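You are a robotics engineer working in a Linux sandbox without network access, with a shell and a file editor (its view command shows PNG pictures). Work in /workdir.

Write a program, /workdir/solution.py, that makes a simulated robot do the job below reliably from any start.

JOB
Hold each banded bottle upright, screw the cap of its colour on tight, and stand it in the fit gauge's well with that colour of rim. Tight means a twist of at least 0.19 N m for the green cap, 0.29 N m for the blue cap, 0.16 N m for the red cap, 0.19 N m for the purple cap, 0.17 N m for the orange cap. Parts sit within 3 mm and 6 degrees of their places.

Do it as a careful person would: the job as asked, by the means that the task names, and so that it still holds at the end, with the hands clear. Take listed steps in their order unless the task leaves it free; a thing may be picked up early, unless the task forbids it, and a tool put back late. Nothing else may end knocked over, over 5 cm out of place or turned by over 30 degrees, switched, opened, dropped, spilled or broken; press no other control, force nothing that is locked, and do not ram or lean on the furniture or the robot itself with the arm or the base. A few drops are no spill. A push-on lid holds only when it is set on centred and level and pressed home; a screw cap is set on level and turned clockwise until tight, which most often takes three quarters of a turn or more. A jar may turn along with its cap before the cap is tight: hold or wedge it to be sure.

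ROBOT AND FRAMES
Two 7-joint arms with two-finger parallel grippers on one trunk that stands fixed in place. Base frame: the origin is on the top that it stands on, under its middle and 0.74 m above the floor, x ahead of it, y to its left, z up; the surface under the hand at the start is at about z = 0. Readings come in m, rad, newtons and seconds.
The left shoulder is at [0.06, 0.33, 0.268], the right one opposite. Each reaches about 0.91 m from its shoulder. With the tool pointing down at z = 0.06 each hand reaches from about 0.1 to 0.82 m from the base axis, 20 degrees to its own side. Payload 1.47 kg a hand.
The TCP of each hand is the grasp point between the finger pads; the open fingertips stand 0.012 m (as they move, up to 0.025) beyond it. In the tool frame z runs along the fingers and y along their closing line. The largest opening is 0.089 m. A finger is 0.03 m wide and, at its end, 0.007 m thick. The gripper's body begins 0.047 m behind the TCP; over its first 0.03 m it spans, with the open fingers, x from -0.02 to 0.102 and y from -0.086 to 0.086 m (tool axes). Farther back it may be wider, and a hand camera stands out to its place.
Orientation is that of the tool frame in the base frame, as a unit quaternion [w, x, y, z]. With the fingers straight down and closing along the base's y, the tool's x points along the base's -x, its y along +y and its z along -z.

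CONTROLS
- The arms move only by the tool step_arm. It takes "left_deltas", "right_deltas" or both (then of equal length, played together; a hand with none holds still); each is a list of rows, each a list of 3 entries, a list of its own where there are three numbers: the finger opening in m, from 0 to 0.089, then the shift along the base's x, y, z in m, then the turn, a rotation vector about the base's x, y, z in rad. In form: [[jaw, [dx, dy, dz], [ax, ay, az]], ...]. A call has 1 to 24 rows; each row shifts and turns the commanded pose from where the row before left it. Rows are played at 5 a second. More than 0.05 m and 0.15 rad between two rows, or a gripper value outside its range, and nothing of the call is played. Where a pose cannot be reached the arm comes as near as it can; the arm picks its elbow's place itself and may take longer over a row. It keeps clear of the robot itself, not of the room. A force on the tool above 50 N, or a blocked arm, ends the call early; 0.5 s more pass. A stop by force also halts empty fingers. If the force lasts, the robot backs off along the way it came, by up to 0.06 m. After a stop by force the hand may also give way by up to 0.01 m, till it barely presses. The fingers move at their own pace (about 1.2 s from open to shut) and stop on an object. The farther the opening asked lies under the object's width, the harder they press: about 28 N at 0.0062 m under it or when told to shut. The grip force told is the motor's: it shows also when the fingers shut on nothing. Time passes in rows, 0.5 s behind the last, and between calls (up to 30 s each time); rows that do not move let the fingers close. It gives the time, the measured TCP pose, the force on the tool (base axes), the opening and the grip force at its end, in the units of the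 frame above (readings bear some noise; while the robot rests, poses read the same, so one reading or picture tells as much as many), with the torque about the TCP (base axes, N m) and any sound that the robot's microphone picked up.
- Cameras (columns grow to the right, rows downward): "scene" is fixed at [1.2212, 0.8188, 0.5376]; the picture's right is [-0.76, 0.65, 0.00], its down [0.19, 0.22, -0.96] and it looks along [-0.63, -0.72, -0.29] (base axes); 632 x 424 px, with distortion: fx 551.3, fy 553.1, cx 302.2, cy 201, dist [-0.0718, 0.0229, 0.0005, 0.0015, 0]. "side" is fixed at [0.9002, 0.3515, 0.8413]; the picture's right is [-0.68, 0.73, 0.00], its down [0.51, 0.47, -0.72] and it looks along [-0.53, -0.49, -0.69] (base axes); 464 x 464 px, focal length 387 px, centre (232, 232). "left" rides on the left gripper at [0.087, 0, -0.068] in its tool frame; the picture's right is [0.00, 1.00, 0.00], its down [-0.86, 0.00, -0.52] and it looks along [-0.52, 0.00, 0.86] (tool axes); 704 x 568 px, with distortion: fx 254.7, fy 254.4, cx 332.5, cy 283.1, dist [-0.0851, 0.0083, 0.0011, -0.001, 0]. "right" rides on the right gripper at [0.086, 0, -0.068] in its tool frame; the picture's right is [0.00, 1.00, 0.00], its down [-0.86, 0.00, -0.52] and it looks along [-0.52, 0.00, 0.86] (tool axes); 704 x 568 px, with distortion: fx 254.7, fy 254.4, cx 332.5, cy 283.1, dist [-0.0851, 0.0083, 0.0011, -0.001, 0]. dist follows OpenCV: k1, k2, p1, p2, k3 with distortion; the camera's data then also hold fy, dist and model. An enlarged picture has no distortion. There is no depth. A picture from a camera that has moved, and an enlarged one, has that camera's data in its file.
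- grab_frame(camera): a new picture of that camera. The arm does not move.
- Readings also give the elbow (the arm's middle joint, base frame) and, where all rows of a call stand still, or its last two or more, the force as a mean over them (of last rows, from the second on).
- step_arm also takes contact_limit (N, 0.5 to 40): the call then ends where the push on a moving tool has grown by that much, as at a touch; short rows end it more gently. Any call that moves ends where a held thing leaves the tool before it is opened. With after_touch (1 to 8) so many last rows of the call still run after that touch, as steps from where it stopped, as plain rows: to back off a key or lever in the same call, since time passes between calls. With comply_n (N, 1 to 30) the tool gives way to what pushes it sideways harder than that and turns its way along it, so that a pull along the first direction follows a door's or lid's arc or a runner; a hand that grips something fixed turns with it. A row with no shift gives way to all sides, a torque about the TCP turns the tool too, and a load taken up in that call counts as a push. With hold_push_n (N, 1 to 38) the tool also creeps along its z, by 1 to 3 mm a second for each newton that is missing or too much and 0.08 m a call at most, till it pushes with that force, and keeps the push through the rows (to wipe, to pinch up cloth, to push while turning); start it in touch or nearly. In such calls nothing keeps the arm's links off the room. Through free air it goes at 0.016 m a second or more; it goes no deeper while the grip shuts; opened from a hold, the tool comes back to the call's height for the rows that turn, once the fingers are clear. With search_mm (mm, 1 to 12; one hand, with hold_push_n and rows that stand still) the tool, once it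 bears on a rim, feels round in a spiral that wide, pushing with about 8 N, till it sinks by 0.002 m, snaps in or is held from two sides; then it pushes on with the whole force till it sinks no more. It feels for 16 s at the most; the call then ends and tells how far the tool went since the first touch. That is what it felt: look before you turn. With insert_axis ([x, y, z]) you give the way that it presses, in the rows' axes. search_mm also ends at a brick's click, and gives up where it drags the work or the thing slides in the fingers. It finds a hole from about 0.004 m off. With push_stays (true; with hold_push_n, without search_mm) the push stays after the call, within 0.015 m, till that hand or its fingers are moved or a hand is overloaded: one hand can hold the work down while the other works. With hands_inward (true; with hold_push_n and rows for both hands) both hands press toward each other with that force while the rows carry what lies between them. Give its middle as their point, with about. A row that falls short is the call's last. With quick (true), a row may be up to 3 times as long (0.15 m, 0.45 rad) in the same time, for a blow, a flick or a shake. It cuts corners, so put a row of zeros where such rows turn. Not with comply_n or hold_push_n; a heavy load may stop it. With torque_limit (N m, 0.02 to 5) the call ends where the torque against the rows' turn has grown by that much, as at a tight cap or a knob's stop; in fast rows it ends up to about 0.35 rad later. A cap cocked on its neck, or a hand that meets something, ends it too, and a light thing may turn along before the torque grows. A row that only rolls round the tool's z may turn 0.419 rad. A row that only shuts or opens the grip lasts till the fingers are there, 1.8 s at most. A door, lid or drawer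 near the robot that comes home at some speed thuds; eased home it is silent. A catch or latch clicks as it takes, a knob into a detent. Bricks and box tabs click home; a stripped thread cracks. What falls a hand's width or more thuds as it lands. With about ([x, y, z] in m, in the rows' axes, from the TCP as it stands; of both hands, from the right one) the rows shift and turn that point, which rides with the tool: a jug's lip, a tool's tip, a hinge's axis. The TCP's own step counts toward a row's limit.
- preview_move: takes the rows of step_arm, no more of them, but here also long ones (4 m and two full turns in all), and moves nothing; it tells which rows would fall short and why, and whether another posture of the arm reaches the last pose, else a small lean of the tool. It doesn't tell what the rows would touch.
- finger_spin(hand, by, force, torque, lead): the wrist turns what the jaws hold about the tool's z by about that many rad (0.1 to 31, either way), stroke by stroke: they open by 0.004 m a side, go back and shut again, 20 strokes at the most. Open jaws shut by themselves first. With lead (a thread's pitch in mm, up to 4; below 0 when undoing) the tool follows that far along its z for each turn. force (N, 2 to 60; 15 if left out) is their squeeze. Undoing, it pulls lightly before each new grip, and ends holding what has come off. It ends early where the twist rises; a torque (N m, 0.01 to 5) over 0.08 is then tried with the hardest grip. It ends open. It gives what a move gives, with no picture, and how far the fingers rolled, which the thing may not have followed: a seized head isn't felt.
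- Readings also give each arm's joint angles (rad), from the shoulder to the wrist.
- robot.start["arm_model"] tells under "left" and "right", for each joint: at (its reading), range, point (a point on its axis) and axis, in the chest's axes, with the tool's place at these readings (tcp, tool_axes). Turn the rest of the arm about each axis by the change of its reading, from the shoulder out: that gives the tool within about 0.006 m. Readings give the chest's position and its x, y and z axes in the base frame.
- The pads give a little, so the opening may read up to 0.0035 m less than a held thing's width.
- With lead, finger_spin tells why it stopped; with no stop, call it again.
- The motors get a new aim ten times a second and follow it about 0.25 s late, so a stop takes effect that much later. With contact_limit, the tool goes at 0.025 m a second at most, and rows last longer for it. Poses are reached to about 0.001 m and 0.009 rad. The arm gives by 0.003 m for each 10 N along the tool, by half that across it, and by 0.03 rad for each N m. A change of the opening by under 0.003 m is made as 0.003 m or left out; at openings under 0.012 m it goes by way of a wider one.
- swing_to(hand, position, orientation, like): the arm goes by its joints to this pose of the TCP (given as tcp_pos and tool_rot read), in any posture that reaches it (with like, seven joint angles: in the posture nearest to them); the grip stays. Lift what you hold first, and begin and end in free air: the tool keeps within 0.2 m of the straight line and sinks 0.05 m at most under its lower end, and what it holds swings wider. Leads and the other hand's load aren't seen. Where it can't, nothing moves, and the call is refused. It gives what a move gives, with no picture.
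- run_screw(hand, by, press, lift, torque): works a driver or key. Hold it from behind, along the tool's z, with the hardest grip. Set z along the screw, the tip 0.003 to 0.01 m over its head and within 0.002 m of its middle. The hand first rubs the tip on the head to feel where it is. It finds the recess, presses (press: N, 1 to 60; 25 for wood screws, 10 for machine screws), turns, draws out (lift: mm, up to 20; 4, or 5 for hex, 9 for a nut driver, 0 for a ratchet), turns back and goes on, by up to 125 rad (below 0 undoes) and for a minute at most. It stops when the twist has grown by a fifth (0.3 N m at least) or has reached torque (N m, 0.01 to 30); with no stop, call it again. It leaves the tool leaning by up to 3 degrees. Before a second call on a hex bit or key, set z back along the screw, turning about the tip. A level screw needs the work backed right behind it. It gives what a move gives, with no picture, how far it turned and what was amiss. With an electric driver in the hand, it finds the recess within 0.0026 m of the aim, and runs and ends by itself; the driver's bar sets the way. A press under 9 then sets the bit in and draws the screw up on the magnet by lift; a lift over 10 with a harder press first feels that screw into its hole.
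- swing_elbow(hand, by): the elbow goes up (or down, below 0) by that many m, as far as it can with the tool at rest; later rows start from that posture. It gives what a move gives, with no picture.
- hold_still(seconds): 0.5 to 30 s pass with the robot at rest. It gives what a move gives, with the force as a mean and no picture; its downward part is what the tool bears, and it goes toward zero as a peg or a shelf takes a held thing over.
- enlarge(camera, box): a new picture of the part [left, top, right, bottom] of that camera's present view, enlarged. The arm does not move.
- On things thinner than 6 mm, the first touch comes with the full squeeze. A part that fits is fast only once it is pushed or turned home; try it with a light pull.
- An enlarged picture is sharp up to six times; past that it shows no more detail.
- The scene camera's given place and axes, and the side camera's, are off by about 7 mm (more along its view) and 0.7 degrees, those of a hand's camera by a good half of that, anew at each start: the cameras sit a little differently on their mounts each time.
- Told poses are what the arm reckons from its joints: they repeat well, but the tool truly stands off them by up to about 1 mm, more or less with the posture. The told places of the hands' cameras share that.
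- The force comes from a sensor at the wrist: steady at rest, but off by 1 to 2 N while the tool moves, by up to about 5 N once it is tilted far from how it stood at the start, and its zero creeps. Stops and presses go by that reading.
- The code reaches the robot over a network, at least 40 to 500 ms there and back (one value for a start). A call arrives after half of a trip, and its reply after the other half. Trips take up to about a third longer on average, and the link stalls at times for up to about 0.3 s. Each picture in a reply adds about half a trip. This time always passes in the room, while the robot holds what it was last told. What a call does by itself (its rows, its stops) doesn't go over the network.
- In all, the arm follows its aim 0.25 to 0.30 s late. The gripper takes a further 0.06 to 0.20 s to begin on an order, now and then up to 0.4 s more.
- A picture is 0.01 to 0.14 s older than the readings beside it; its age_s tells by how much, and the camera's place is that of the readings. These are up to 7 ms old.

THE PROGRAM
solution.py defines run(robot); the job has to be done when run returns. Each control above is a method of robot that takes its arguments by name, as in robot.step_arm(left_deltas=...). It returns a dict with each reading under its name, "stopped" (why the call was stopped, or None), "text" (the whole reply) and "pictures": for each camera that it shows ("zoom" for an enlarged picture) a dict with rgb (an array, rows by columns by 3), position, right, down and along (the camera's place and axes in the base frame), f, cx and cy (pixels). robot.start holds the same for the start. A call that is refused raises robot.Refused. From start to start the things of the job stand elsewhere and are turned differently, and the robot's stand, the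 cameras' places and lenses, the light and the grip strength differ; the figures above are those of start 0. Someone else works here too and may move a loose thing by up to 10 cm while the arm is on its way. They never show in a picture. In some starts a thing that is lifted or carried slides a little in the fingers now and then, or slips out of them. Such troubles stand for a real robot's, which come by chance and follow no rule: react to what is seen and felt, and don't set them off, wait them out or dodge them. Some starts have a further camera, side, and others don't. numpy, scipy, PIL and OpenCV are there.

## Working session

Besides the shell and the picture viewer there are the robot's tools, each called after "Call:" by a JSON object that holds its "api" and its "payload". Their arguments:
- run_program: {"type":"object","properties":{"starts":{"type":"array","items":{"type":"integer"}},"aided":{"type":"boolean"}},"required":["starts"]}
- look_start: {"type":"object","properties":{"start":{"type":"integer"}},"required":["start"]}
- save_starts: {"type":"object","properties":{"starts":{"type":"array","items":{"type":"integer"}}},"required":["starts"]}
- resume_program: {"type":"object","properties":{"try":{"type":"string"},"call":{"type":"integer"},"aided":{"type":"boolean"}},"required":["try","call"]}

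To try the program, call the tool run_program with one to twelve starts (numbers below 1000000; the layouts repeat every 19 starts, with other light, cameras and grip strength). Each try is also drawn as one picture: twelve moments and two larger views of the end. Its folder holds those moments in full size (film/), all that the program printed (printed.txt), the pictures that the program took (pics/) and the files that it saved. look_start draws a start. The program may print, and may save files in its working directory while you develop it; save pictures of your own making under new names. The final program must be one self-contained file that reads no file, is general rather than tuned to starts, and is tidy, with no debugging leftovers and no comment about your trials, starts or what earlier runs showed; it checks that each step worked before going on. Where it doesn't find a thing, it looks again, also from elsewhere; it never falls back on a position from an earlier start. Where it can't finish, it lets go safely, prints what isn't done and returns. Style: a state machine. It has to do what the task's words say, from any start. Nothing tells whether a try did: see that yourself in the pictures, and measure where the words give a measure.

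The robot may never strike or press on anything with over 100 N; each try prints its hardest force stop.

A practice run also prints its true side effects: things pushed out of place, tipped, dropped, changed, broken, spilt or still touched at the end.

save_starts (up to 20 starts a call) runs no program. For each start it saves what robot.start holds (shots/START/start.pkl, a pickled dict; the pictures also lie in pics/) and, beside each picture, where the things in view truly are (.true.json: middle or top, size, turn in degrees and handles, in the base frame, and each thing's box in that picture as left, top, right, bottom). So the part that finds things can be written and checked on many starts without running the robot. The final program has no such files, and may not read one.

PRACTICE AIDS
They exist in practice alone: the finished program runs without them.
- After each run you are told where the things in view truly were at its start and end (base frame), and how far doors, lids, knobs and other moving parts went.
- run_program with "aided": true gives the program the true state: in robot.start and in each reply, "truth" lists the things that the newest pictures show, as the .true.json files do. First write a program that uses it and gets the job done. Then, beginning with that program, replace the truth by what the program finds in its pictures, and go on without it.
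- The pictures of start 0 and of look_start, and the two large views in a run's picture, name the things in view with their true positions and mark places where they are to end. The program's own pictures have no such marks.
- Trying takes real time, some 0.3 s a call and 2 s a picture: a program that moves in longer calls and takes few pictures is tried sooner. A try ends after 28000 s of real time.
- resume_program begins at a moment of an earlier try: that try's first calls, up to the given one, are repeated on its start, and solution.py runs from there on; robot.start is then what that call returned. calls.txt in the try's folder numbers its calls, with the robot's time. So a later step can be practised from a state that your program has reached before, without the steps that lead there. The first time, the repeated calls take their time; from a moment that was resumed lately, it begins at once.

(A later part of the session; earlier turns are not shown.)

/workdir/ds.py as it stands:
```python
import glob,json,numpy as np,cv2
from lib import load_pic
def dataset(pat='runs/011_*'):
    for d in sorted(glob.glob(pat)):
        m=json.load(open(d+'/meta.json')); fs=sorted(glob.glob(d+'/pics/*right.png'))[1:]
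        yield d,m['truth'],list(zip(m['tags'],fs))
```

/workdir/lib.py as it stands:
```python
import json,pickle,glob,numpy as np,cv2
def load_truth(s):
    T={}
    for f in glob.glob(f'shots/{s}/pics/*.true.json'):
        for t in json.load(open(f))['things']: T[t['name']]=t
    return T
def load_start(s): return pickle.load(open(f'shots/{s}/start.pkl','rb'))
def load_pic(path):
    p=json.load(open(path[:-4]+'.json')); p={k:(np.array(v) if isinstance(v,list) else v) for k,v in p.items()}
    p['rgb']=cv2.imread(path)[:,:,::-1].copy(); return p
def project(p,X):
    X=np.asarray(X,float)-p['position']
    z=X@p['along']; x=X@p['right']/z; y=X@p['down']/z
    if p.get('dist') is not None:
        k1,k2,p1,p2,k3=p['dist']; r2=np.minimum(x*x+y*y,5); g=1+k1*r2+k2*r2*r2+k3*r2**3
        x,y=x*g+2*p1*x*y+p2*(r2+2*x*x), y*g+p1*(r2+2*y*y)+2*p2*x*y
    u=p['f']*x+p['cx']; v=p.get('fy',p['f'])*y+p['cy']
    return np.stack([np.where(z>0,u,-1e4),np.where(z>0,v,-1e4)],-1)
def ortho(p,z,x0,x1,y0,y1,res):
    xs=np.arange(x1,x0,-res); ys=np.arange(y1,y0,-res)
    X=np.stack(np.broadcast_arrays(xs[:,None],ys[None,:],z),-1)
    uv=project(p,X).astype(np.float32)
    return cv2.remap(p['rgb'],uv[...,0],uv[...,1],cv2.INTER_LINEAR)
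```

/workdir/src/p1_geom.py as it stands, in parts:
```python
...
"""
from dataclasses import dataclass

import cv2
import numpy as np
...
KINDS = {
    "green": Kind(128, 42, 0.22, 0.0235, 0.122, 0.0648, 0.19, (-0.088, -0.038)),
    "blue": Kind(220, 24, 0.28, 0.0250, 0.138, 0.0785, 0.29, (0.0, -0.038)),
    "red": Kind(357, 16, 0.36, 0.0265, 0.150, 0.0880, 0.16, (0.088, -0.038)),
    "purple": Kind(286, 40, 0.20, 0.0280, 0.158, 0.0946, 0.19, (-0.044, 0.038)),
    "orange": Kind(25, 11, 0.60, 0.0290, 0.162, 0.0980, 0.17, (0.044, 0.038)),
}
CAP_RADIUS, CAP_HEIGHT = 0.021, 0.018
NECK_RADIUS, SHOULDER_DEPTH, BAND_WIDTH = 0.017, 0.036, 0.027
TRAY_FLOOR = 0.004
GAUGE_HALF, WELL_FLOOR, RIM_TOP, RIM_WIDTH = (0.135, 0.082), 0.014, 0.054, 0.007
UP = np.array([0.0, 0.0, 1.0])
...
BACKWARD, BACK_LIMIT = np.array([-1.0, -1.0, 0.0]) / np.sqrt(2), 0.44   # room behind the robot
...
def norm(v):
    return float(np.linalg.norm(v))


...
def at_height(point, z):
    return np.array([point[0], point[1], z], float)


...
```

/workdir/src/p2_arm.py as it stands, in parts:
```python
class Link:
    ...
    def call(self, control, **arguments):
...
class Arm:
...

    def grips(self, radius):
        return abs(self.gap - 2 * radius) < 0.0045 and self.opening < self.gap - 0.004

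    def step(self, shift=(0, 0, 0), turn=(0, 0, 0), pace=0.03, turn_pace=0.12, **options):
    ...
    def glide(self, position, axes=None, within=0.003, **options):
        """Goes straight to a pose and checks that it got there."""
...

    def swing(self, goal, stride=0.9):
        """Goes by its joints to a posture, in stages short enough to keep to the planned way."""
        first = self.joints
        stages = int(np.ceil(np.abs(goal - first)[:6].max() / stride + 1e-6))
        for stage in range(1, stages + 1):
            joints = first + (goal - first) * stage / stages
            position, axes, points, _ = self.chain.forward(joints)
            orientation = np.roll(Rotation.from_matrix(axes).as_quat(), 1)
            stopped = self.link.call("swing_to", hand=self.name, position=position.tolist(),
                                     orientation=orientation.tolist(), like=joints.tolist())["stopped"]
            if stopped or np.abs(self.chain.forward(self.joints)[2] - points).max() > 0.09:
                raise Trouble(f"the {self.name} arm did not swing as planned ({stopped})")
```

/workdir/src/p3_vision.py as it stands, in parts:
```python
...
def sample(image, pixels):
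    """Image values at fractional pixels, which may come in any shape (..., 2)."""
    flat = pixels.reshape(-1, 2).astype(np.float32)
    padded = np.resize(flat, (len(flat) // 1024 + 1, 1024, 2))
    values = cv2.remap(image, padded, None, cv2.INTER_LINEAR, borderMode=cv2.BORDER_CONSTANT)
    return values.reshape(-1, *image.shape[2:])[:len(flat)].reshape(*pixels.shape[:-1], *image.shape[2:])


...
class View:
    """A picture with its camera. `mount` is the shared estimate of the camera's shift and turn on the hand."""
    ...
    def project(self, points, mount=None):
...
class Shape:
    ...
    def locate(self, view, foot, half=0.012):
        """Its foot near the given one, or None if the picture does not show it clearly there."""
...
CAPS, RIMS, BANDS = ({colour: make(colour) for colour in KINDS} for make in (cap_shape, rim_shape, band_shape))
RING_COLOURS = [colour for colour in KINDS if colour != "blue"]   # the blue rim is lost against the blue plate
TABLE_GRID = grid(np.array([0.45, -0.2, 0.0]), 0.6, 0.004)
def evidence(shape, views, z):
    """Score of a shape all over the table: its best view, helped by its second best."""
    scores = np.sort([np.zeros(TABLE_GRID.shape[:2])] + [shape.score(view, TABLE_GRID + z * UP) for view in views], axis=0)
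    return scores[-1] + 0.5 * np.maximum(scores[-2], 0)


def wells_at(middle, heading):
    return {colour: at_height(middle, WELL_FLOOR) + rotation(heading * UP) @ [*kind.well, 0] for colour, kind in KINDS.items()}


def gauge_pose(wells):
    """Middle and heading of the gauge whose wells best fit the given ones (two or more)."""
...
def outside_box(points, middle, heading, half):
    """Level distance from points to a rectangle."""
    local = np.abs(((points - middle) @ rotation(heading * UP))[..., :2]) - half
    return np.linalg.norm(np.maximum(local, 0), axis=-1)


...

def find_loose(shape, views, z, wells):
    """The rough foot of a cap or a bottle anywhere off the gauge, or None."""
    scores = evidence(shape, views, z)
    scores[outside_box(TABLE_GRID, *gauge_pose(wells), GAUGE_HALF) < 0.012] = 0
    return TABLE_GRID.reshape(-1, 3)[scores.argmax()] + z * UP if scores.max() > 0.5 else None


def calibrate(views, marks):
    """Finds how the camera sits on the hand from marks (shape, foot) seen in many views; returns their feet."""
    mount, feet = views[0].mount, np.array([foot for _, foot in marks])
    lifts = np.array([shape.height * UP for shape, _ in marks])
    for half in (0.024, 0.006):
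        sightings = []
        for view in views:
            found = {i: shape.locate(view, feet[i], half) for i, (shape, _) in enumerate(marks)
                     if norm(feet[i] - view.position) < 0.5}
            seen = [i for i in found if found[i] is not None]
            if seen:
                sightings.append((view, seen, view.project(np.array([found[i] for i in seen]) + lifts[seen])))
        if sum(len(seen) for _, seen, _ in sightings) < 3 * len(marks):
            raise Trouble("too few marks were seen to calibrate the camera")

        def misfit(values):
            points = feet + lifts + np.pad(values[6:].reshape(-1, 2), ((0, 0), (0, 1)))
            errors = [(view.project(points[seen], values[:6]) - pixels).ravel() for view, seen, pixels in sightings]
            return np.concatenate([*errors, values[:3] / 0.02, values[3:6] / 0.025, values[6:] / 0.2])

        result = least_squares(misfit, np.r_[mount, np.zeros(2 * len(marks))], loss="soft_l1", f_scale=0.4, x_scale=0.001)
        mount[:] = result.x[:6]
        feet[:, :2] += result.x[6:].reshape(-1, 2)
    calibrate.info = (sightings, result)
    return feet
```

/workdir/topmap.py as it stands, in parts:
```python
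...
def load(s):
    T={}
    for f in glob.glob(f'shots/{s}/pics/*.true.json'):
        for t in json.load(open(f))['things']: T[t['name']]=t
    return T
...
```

```bash
cd /workdir && for f in runs/005_start1 runs/004_start1; do echo == $f; cut -c1-260 $f/printed.txt | grep -v "^{" | tail -32; done; sed -n '/^(0/p' runs/009_start10/printed.txt | cut -c1-600; tail -5 runs/010_start10/calls.txt
```

```text
== runs/005_start1
[85.3] turn5 r p [0.3997 0.019  0.2094] z [-0.001  0.002 -1.   ] F [0.3, 0.9, 4.5] T [0.09, 0.04, 0.04] gap 0.0416 23.3 q [ 0.43  0.08  0.38  2.01 -0.03  1.06 -0.18]  
[86.8] turn6 r p [0.3999 0.0188 0.2091] z [-0.002  0.006 -1.   ] F [0.1, 0.4, 0.8] T [-0.01, -0.05, -0.09] gap 0.0416 23.0 q [ 0.43  0.08  0.37  2.01 -0.03  1.06  0.03] stopped in row 3 (right hand): the torque grew by the amount asked; the commanded pose is n
0 43.7 0.2089 [-0.01, -0.02, 0.11] [0.04, -0.07, 0.07] 0.6 107.0 175.0 []
1 41.2 0.2089 [-0.07, -0.01, 0.13] [0.07, -0.06, -0.01] 0.4 104.0 175.0 []
2 39.0 0.2088 [-0.05, -0.04, 0.14] [0.06, -0.06, -0.01] 0.1 102.0 174.0 []
3 36.8 0.2088 [-0.02, -0.05, 0.19] [0.03, -0.06, -0.03] 0.3 100.0 174.0 []
4 34.6 0.2088 [-0.03, -0.04, 0.2] [0.05, -0.06, -0.09] 0.4 98.0 174.0 []
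5 32.0 0.2088 [0.0, -0.02, 0.25] [0.02, -0.06, -0.07] 0.0 95.0 174.0 []
6 30.1 0.2088 [-0.03, -0.01, 0.27] [0.0, -0.06, -0.1] 0.2 93.0 174.0 []
7 27.8 0.2088 [-0.04, -0.05, 0.3] [0.01, -0.05, -0.14] -0.1 91.0 174.0 []
8 25.7 0.2087 [-0.05, 0.01, 0.33] [0.01, -0.06, -0.16] 0.2 89.0 174.0 []
9 23.2 0.2087 [0.0, -0.02, 0.34] [-0.03, -0.06, -0.17] -0.1 86.0 174.0 []
10 21.0 0.2087 [-0.04, -0.01, 0.34] [0.02, -0.06, -0.17] 0.0 84.0 174.0 []
11 18.9 0.2087 [-0.04, 0.03, 0.43] [-0.02, -0.05, -0.35] 0.1 82.0 174.0 []
12 16.6 0.2087 [-0.06, 0.03, 0.4] [0.02, -0.06, -0.29] -0.1 79.0 171.0 []
13 14.0 0.2087 [0.15, 0.01, 0.35] [-0.02, -0.06, -0.23] 0.1 77.0 169.0 []
14 11.7 0.209 [0.06, 0.08, 0.34] [0.0, -0.08, -0.23] 0.1 75.0 167.0 []
15 9.9 0.2086 [0.07, 0.02, 0.47] [0.07, 0.0, -0.33] 0.2 73.0 165.0 []
16 7.9 0.2089 [0.06, 0.01, 0.62] [0.12, 0.03, -0.44] -0.2 71.0 163.0 []
17 5.3 0.2089 [0.01, -0.03, 0.53] [0.16, 0.06, -0.39] -0.1 70.0 162.0 []
18 3.0 0.2086 [0.01, -0.03, 0.51] [0.24, 0.03, -0.41] 0.1 70.0 162.0 []
19 1.1 0.2089 [-0.01, 0.0, 0.67] [0.16, 0.02, -0.61] 0.2 70.0 162.0 []
20 -1.6 0.2086 [0.04, 0.01, 0.64] [0.17, 0.03, -0.53] 0.1 70.0 162.0 []
21 -3.9 0.2086 [-0.02, -0.01, 0.55] [0.18, 0.02, -0.43] -0.1 70.0 162.0 []
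22 -6.0 0.2087 [0.01, -0.08, 0.56] [0.2, 0.03, -0.47] 0.2 70.0 162.0 []
23 -8.3 0.2086 [-0.07, -0.05, 0.68] [0.18, -0.02, -0.59] 0.3 70.0 162.0 []
24 -10.2 0.2086 [0.02, -0.07, 0.76] [0.18, 0.01, -0.66] 0.0 69.0 161.0 []
25 -12.4 0.2087 [0.0, -0.07, 0.81] [0.14, 0.01, -0.75] 0.1 67.0 159.0 []
26 -15.1 0.2085 [0.05, 0.01, 0.66] [0.16, -0.04, -0.56] 0.2 65.0 157.0 []
27 -17.2 0.2084 [0.1, -0.01, 0.61] [0.15, 0.02, -0.52] 0.1 63.0 155.0 []
28 -19.7 0.2083 [-0.05, -0.01, 0.59] [0.12, 0.01, -0.52] 0.0 60.0 152.0 []
29 -22.1 0.2085 [0.03, -0.02, 0.52] [0.13, 0.0, -0.47] 0.2 58.0 150.0 []
== runs/004_start1
[2.6]  l p [0.4003 0.1048 0.2179] z [ 0.003 -0.995 -0.103] F [-0.4, 0.0, 0.5] T [0.1, -0.03, 0.11] gap 0.0888 0.0 q [ 0.02  0.01 -0.07  2.58  1.48  1.5  -2.6 ]  
[3.9]  l p [0.4    0.1042 0.1192] z [ 0.    -0.995 -0.096] F [-0.4, 0.0, 0.1] T [0.05, -0.03, 0.12] gap 0.0888 0.1 q [-0.04  0.36  0.    2.51  1.5   1.49 -2.87]  
ik [ 0.1   0.18  0.    1.74 -0.    1.22 -0.  ] 0.0
[7.7]  r p [ 0.5846 -0.2776  0.2561] z [ 0.004 -0.002 -1.   ] F [-0.2, 0.0, 0.2] T [-0.01, -0.03, 0.0] gap 0.0888 0.0 q [ 0.04  0.18  0.07  1.75 -0.02  1.22  0.01]  
[11.6]  r p [ 0.5859 -0.2778  0.131 ] z [ 0.    -0.002 -1.   ] F [0.3, 0.3, 0.5] T [-0.04, 0.04, -0.01] gap 0.06 0.2 q [ 0.1   0.3   0.    1.95 -0.    0.89  0.  ]  
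[13.0] closed r p [ 0.5859 -0.2781  0.1305] z [-0.004  0.004 -1.   ] F [-0.3, 0.2, 0.2] T [0.0, -0.02, 0.0] gap 0.0344 23.9 q [ 0.1   0.3   0.    1.94  0.    0.9  -0.01]  
[14.8] lift r p [ 0.5843 -0.2778  0.266 ] z [ 0.002 -0.004 -1.   ] F [-0.4, 0.3, -0.1] T [-0.04, -0.05, -0.01] gap 0.0344 24.6 q [ 0.1   0.17  0.    1.72 -0.    1.25  0.  ]  
[17.5]  r p [0.3998 0.0196 0.2518] z [-0.004 -0.002 -1.   ] F [-0.1, 0.0, -0.2] T [0.0, 0.0, -0.01] gap 0.0344 23.7 q [ 0.45  0.05  0.36  1.92 -0.02  1.18  0.02]  
[18.6]  r p [0.4003 0.0201 0.2077] z [ 0.002  0.001 -1.   ] F [0.2, 0.3, 0.0] T [-0.05, 0.03, -0.01] gap 0.0344 23.4 q [ 0.45  0.09  0.36  2.01 -0.04  1.05  0.03]  
[20.1]  l p [0.4004 0.0246 0.1098] z [-0.004 -0.995 -0.096] F [-0.7, 0.2, 0.5] T [0.09, -0.03, 0.16] gap 0.0888 0.0 q [ 0.08  0.41  0.13  2.47  1.72  1.38 -2.88]  
[22.6]  l p [0.4002 0.0251 0.1099] z [-0.002 -0.995 -0.098] F [-0.6, 0.0, 1.1] T [0.3, 0.1, 0.25] gap 0.0456 23.6 q [ 0.08  0.4   0.13  2.47  1.72  1.38 -2.88]  
[22.6]  r p [0.4002 0.0199 0.2074] z [ 0.  0. -1.] F [0.1, 0.4, -0.4] T [-0.23, -0.15, -0.12] gap 0.0344 23.7 q [ 0.45  0.09  0.36  2.   -0.04  1.06  0.03]  
[27.7]  r p [0.1559 0.0631 0.2623] z [-0.005 -0.007 -1.   ] F [-0.2, 0.1, -0.1] T [-0.01, 0.01, 0.0] gap 0.0596 0.0 q [ 0.7  -0.28  0.57  2.18  0.16  1.21 -0.14]  
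[31.2]  r p [0.1565 0.0639 0.0298] z [ 0.006  0.002 -1.   ] F [0.3, 0.2, 0.7] T [-0.04, 0.04, 0.0] gap 0.0596 0.0 q [ 0.72  0.22  0.58  2.48 -0.27  0.48  0.2 ]  
[33.2] closed r p [0.1565 0.0638 0.03  ] z [ 0.008  0.003 -1.   ] F [0.1, 0.0, 0.7] T [-0.01, 0.03, -0.01] gap 0.0412 24.0 q [ 0.72  0.22  0.58  2.48 -0.27  0.48  0.2 ]  
[35.4]  r p [0.1558 0.0633 0.2636] z [-0.001  0.004 -1.   ] F [-0.3, 0.4, 0.5] T [-0.08, -0.04, -0.01] gap 0.0412 23.4 q [ 0.67 -0.3   0.6   2.19  0.18  1.2  -0.16]  
[42.8]  r p [0.4002 0.0204 0.271 ] z [-0.004 -0.001 -1.   ] F [-0.2, 0.1, 0.0] T [-0.01, -0.02, -0.01] gap 0.0412 23.5 q [ 0.36  0.04  0.45  1.87 -0.02  1.24 -2.58]  
[44.2]  r p [0.3992 0.0184 0.2343] z [ 0.004  0.003 -1.   ] F [0.3, 0.4, 0.1] T [-0.07, 0.06, 0.0] gap 0.0412 23.6 q [ 0.36  0.05  0.45  1.97 -0.03  1.12 -2.59]  
[47.3] touch r p [0.3993 0.0185 0.2175] z [ 0.001  0.004 -1.   ] F [-0.2, 0.2, 0.5] T [0.04, 0.02, -0.01] gap 0.0412 23.7 q [ 0.36  0.07  0.45  2.   -0.03  1.08 -2.58] stopped in row 10 (right hand): the force on the tool changed by as much as was asked; the c
[47.3]  l p [0.4003 0.0253 0.1089] z [-0.003 -0.995 -0.095] F [-0.5, -0.1, 0.7] T [0.12, -0.04, 0.15] gap 0.0456 23.4 q [ 0.08  0.41  0.13  2.47  1.72  1.38 -2.89] stopped in row 10 (right hand): the force on the tool changed by as much as was asked; the comma
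[49.3] turn0 r p [0.3993 0.0194 0.2161] z [ 0.004  0.004 -1.   ] F [-1.2, 0.1, 4.9] T [0.05, 0.2, 0.03] gap 0.0412 23.8 q [ 0.38  0.07  0.44  2.   -0.04  1.07 -2.18]  
[51.1] turn1 r p [0.3996 0.0196 0.2161] z [ 0.004  0.001 -1.   ] F [-1.6, 0.2, 5.1] T [0.06, 0.15, 0.03] gap 0.0412 23.7 q [ 0.39  0.08  0.42  2.   -0.04  1.08 -1.78]  
[53.0] turn2 r p [0.3994 0.0196 0.2157] z [ 0.004 -0.    -1.   ] F [0.5, 1.4, 4.0] T [-0.04, 0.06, 0.03] gap 0.0412 23.3 q [ 0.4   0.07  0.41  2.   -0.04  1.07 -1.37]  
[54.8] turn3 r p [0.3996 0.0195 0.215 ] z [ 0.001  0.002 -1.   ] F [-0.4, 0.7, 5.4] T [0.04, -0.03, 0.02] gap 0.0412 23.4 q [ 0.42  0.08  0.4   2.   -0.03  1.08 -0.98]  
[56.5] turn4 r p [0.4    0.0192 0.2153] z [-0.001  0.002 -1.   ] F [-0.3, 1.0, 4.6] T [-0.06, -0.01, 0.03] gap 0.0412 23.2 q [ 0.43  0.08  0.38  2.   -0.03  1.08 -0.58]  
[58.2] turn5 r p [0.3999 0.0192 0.215 ] z [ 0.003  0.004 -1.   ] F [0.3, 0.9, 4.6] T [-0.07, 0.13, 0.02] gap 0.0412 23.6 q [ 0.44  0.07  0.37  2.   -0.03  1.07 -0.18]  
[60.0] turn6 r p [0.4003 0.0193 0.2148] z [ 0.001  0.004 -1.   ] F [0.0, 0.1, 5.4] T [-0.14, 0.08, 0.04] gap 0.0412 23.1 q [ 0.45  0.08  0.35  2.   -0.03  1.07  0.22]  
[61.7] turn7 r p [0.4002 0.019  0.2145] z [-0.     0.004 -1.   ] F [0.5, -0.2, 4.5] T [-0.08, 0.08, 0.04] gap 0.0412 23.2 q [ 0.46  0.08  0.34  2.   -0.02  1.07  0.61]  
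[63.5] turn8 r p [0.4003 0.0188 0.2144] z [ 0.001  0.006 -1.   ] F [-0.3, -0.5, 5.0] T [-0.1, 0.07, 0.04] gap 0.0412 23.5 q [ 0.48  0.07  0.33  2.   -0.02  1.07  1.01]  
[65.2] turn9 r p [0.4002 0.0187 0.2142] z [-0.001  0.002 -1.   ] F [-0.2, -0.2, 4.5] T [-0.04, -0.03, 0.03] gap 0.0412 23.6 q [ 0.49  0.08  0.31  2.   -0.02  1.07  1.41]  
[67.0] turn10 r p [0.3999 0.0187 0.2141] z [ 0.003  0.001 -1.   ] F [-0.2, -1.1, 5.1] T [0.1, 0.09, 0.02] gap 0.0412 23.3 q [ 0.5   0.07  0.3   2.   -0.03  1.07  1.82]  
[68.7] turn11 r p [0.3998 0.0183 0.2137] z [ 0.001  0.004 -1.   ] F [-0.2, -0.7, 4.7] T [-0.04, 0.02, 0.04] gap 0.0412 23.7 q [ 0.52  0.07  0.29  2.   -0.02  1.06  2.21]  
395 676.0 s step_arm
396 676.4 s grab_frame
397 678.4 s step_arm
398 680.1 s step_arm
399 681.4 s step_arm
```

```bash
cd /workdir && cat > v4.py <<'E'
exec(open('src/p1_geom.py').read()); exec(open('src/p3_vision.py').read())
from ds import *
import pickle
np.set_printoptions(precision=1,suppress=True,linewidth=220)
def tfoot(T,n): t=T[n]; return np.array([*t['centre'][:2],t['foot_top_z'][0]])
M=pickle.load(open('mounts.pkl','rb'))
for d,T,fs in dataset():
    if not d.endswith(('1001','35','100')): continue
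    mount=M[d]; V=[(t,View(load_pic(f),mount)) for t,f in fs]
    g=T['fit gauge']; TW=wells_at(np.array(g['centre']),np.radians(g['yaw']))
    marks=[(RIMS[c],TW[c]) for c in RING_COLOURS]+[(CAPS[c],tfoot(T,c+' cap')) for c in KINDS]+[(BANDS[c],tfoot(T,c+' banded bottle')) for c in KINDS]
    S=[]
    for t,v in V:
        P=[];Q=[]
        for sh,f in marks:
            if norm(f-v.position)<.5:
                x=sh.locate(v,f)
                if x is not None: P.append(f+sh.height*UP); Q.append(v.project(x+sh.height*UP))
        S.append((v,np.array(P),np.array(Q)))
    def mis(x): return np.concatenate([(v.project(P+x[6:9],x[:6])-Q).ravel() for v,P,Q in S if len(P)])
    r=least_squares(mis,np.r_[mount,0,0,0],loss='soft_l1',f_scale=.4,x_scale=.001)
    print(d,mount*1000,'->',r.x*1000,np.sqrt(np.mean(mis(np.r_[mount,0,0,0])**2)),np.sqrt(np.mean(r.fun**2)))
    print([ (t,len(P),(v.project(P+r.x[6:9],r.x[:6])-Q).mean(0).round(1).tolist()) for (t,_),(v,P,Q) in zip(V,S) if len(P)])
E
python3 v4.py
```

```text
runs/011_start100 [ 2.2 -0.3 -5.6 -4.2  0.7 -5.7] -> [ 2.2 -0.5 -5.2 -3.7  0.9 -4.7 -0.5 -0.3 -0.5] 0.6799237280313639 0.4673886569623727
[('over', 7, [0.0, 0.3]), ('over', 5, [0.4, 0.4]), ('over', 1, [0.6, -0.3]), ('gauge', 10, [-0.1, -0.1]), ('gauge', 7, [0.0, -0.1]), ('gauge', 11, [-0.5, -0.1]), ('gauge', 7, [0.0, 0.2]), ('caps', 7, [0.2, -0.1]), ('caps', 5, [-0.2, 0.5]), ('purple', 5, [-0.0, -0.3]), ('green', 7, [0.4, 0.0]), ('blue', 3, [0.4, -0.3])]
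runs/011_start1001 [ 6.8  4.8 -1.3 -2.9  5.8  4.5] -> [ 7.1  3.6 -0.3 -4.2  5.2  4.7 -1.1  0.2 -1.6] 1.2042642785019568 0.522764380824387
[('over', 6, [-0.1, -0.0]), ('over', 4, [0.3, 0.1]), ('over', 2, [0.8, 0.4]), ('gauge', 10, [-0.1, 0.2]), ('gauge', 7, [-0.1, -0.0]), ('gauge', 11, [-0.2, -0.2]), ('gauge', 7, [0.1, 0.1]), ('caps', 7, [-0.7, -0.3]), ('caps', 5, [-0.4, 0.4]), ('orange', 6, [0.7, -0.4]), ('green', 6, [0.5, 0.1]), ('red', 3, [0.3, 0.1])]
runs/011_start35 [ 3.7  0.1 -6.4 -1.6  6.8 -5.5] -> [ 3.7  1.6 -8.7 -0.7  6.5 -4.1 -0.9  1.   2.7] 1.0614446943183917 0.5420493641877003
[('over', 8, [0.4, -0.0]), ('over', 3, [-1.2, 0.0]), ('gauge', 9, [-0.1, -0.4]), ('gauge', 5, [0.4, 0.4]), ('gauge', 9, [-0.0, 0.1]), ('gauge', 6, [0.0, 0.3]), ('caps', 5, [0.1, -0.3]), ('caps', 5, [-0.4, 0.3]), ('purple', 4, [0.4, 0.1]), ('red', 4, [0.2, -0.2]), ('orange', 4, [-1.8, 0.0])]
```

```bash
cd /workdir && python3 - <<'E'
s=open('src/p1_geom.py').read()
s=s.replace("from dataclasses import dataclass\n","from dataclasses import dataclass\nfrom enum import Enum, auto\n")
s=s.replace("CAP_RADIUS, CAP_HEIGHT = 0.021, 0.018\n","CAP_RADIUS, CAP_HEIGHT, CAP_SEAT = 0.021, 0.018, 0.016   # a tight cap's edge is CAP_SEAT under the mouth\n")
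open('src/p1_geom.py','w').write(s)

s=open('src/p2_arm.py').read()
s=s.replace('''    def grips(self, radius):
        return abs(self.gap - 2 * radius) < 0.0045 and self.opening < self.gap - 0.004
''','''    def holds(self):
        return self.opening == 0 and self.gap > 0.02

    def grips(self, radius):
        return self.holds() and abs(self.gap + 0.0005 - 2 * radius) < 0.0035
''')
s=s.replace('''    def swing(self, goal''','''    def wiggle_in(self, width):
        """Feels round in a spiral that many mm wide for the hole that the held thing has missed."""
        rows = {f"{self.name}_deltas": [[self.opening, [0, 0, 0], [0, 0, 0]]] * 4}
        self.link.call("step_arm", **rows, hold_push_n=5, search_mm=width)

    def rise(self, height):
        self.glide(self.position + height * UP, within=0.006)

    def swing(self, goal''')
open('src/p2_arm.py','w').write(s)

s=open('src/p3_vision.py').read()
s=s.replace("    calibrate.info = (sightings, result)\n","")
a=s.index("def find_loose"); b=s.index("def calibrate")
s=s[:a]+'''def find_loose(shape, views, z, allowed):
    """The rough foot of a cap or a bottle on the allowed part of the table, or None."""
    scores = evidence(shape, views, z) * allowed
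    return TABLE_GRID.reshape(-1, 3)[scores.argmax()] + z * UP if scores.max() > 0.5 else None


def span_to(points):
    """Level distance from each place on the table to the nearest of the points."""
    return np.min([np.linalg.norm((TABLE_GRID - point)[..., :2], axis=-1) for point in points], axis=0)


def bare_room(views, wells):
    """How far each place is from anything that is not bare wood. The median of the views takes out glare."""
    warmth = []
    for view in views:
        pixels, (rows, columns, _) = view.project(TABLE_GRID), view.rgb.shape
        red, _, blue = np.moveaxis(sample(view.rgb, pixels), -1, 0)
        shown = (pixels > 2).all(-1) & (pixels < [columns - 3, 0.55 * rows]).all(-1)
        shown &= np.linalg.norm(TABLE_GRID - view.position, axis=-1) < 0.55
        warmth.append(np.ma.array((red - blue) / (red + blue + 0.02), mask=~shown))
    warmth = np.ma.median(np.ma.stack(warmth), axis=0).filled(-1).astype(np.float32)
    off_gauge = outside_box(TABLE_GRID, *gauge_pose(wells), GAUGE_HALF)
    wood = np.percentile(warmth[(off_gauge > 0.01) & (off_gauge < 0.05) & (warmth > -1)], 60)
    bare = (cv2.medianBlur(warmth, 3) > wood - 0.07) & (off_gauge > 0)
    return cv2.distanceTransform(bare.astype(np.uint8), cv2.DIST_L2, 5) * 0.004 - 0.002


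'''+s[b:]
open('src/p3_vision.py','w').write(s)
E
cat > v5.py <<'E'
exec(open('src/p1_geom.py').read()); exec(open('src/p3_vision.py').read())
from ds import *
import pickle,time
M=pickle.load(open('mounts.pkl','rb')); tiles=[]
for d,T,fs in dataset():
    V=[View(load_pic(f),M[d]) for t,f in fs[:9]]; g=T['fit gauge']; TW=wells_at(np.array(g['centre']),np.radians(g['yaw']))
    t=time.time(); room=bare_room(V,TW)
    im=cv2.applyColorMap((np.clip(room/.1,0,1)*255).astype(np.uint8),cv2.COLORMAP_JET); im[room<=0]=0
    for n in('cap tray','bottle tray'):
        e=outside_box(TABLE_GRID,at_height(T[n]['centre'],0),np.radians(T[n]['yaw']),np.array(T[n]['size'][:2])/2); im[(e>0)&(e<.004)]=255
    im[np.abs(TABLE_GRID@-BACKWARD-.355)<.002]=255
    tiles.append(im[::-1,::-1])
print(time.time()-t)
cv2.imwrite('v/m.png',np.vstack([np.hstack(tiles[i:i+4]) for i in range(0,12,4)]))
E
python3 v5.py
```

```text
0.2634432315826416
```

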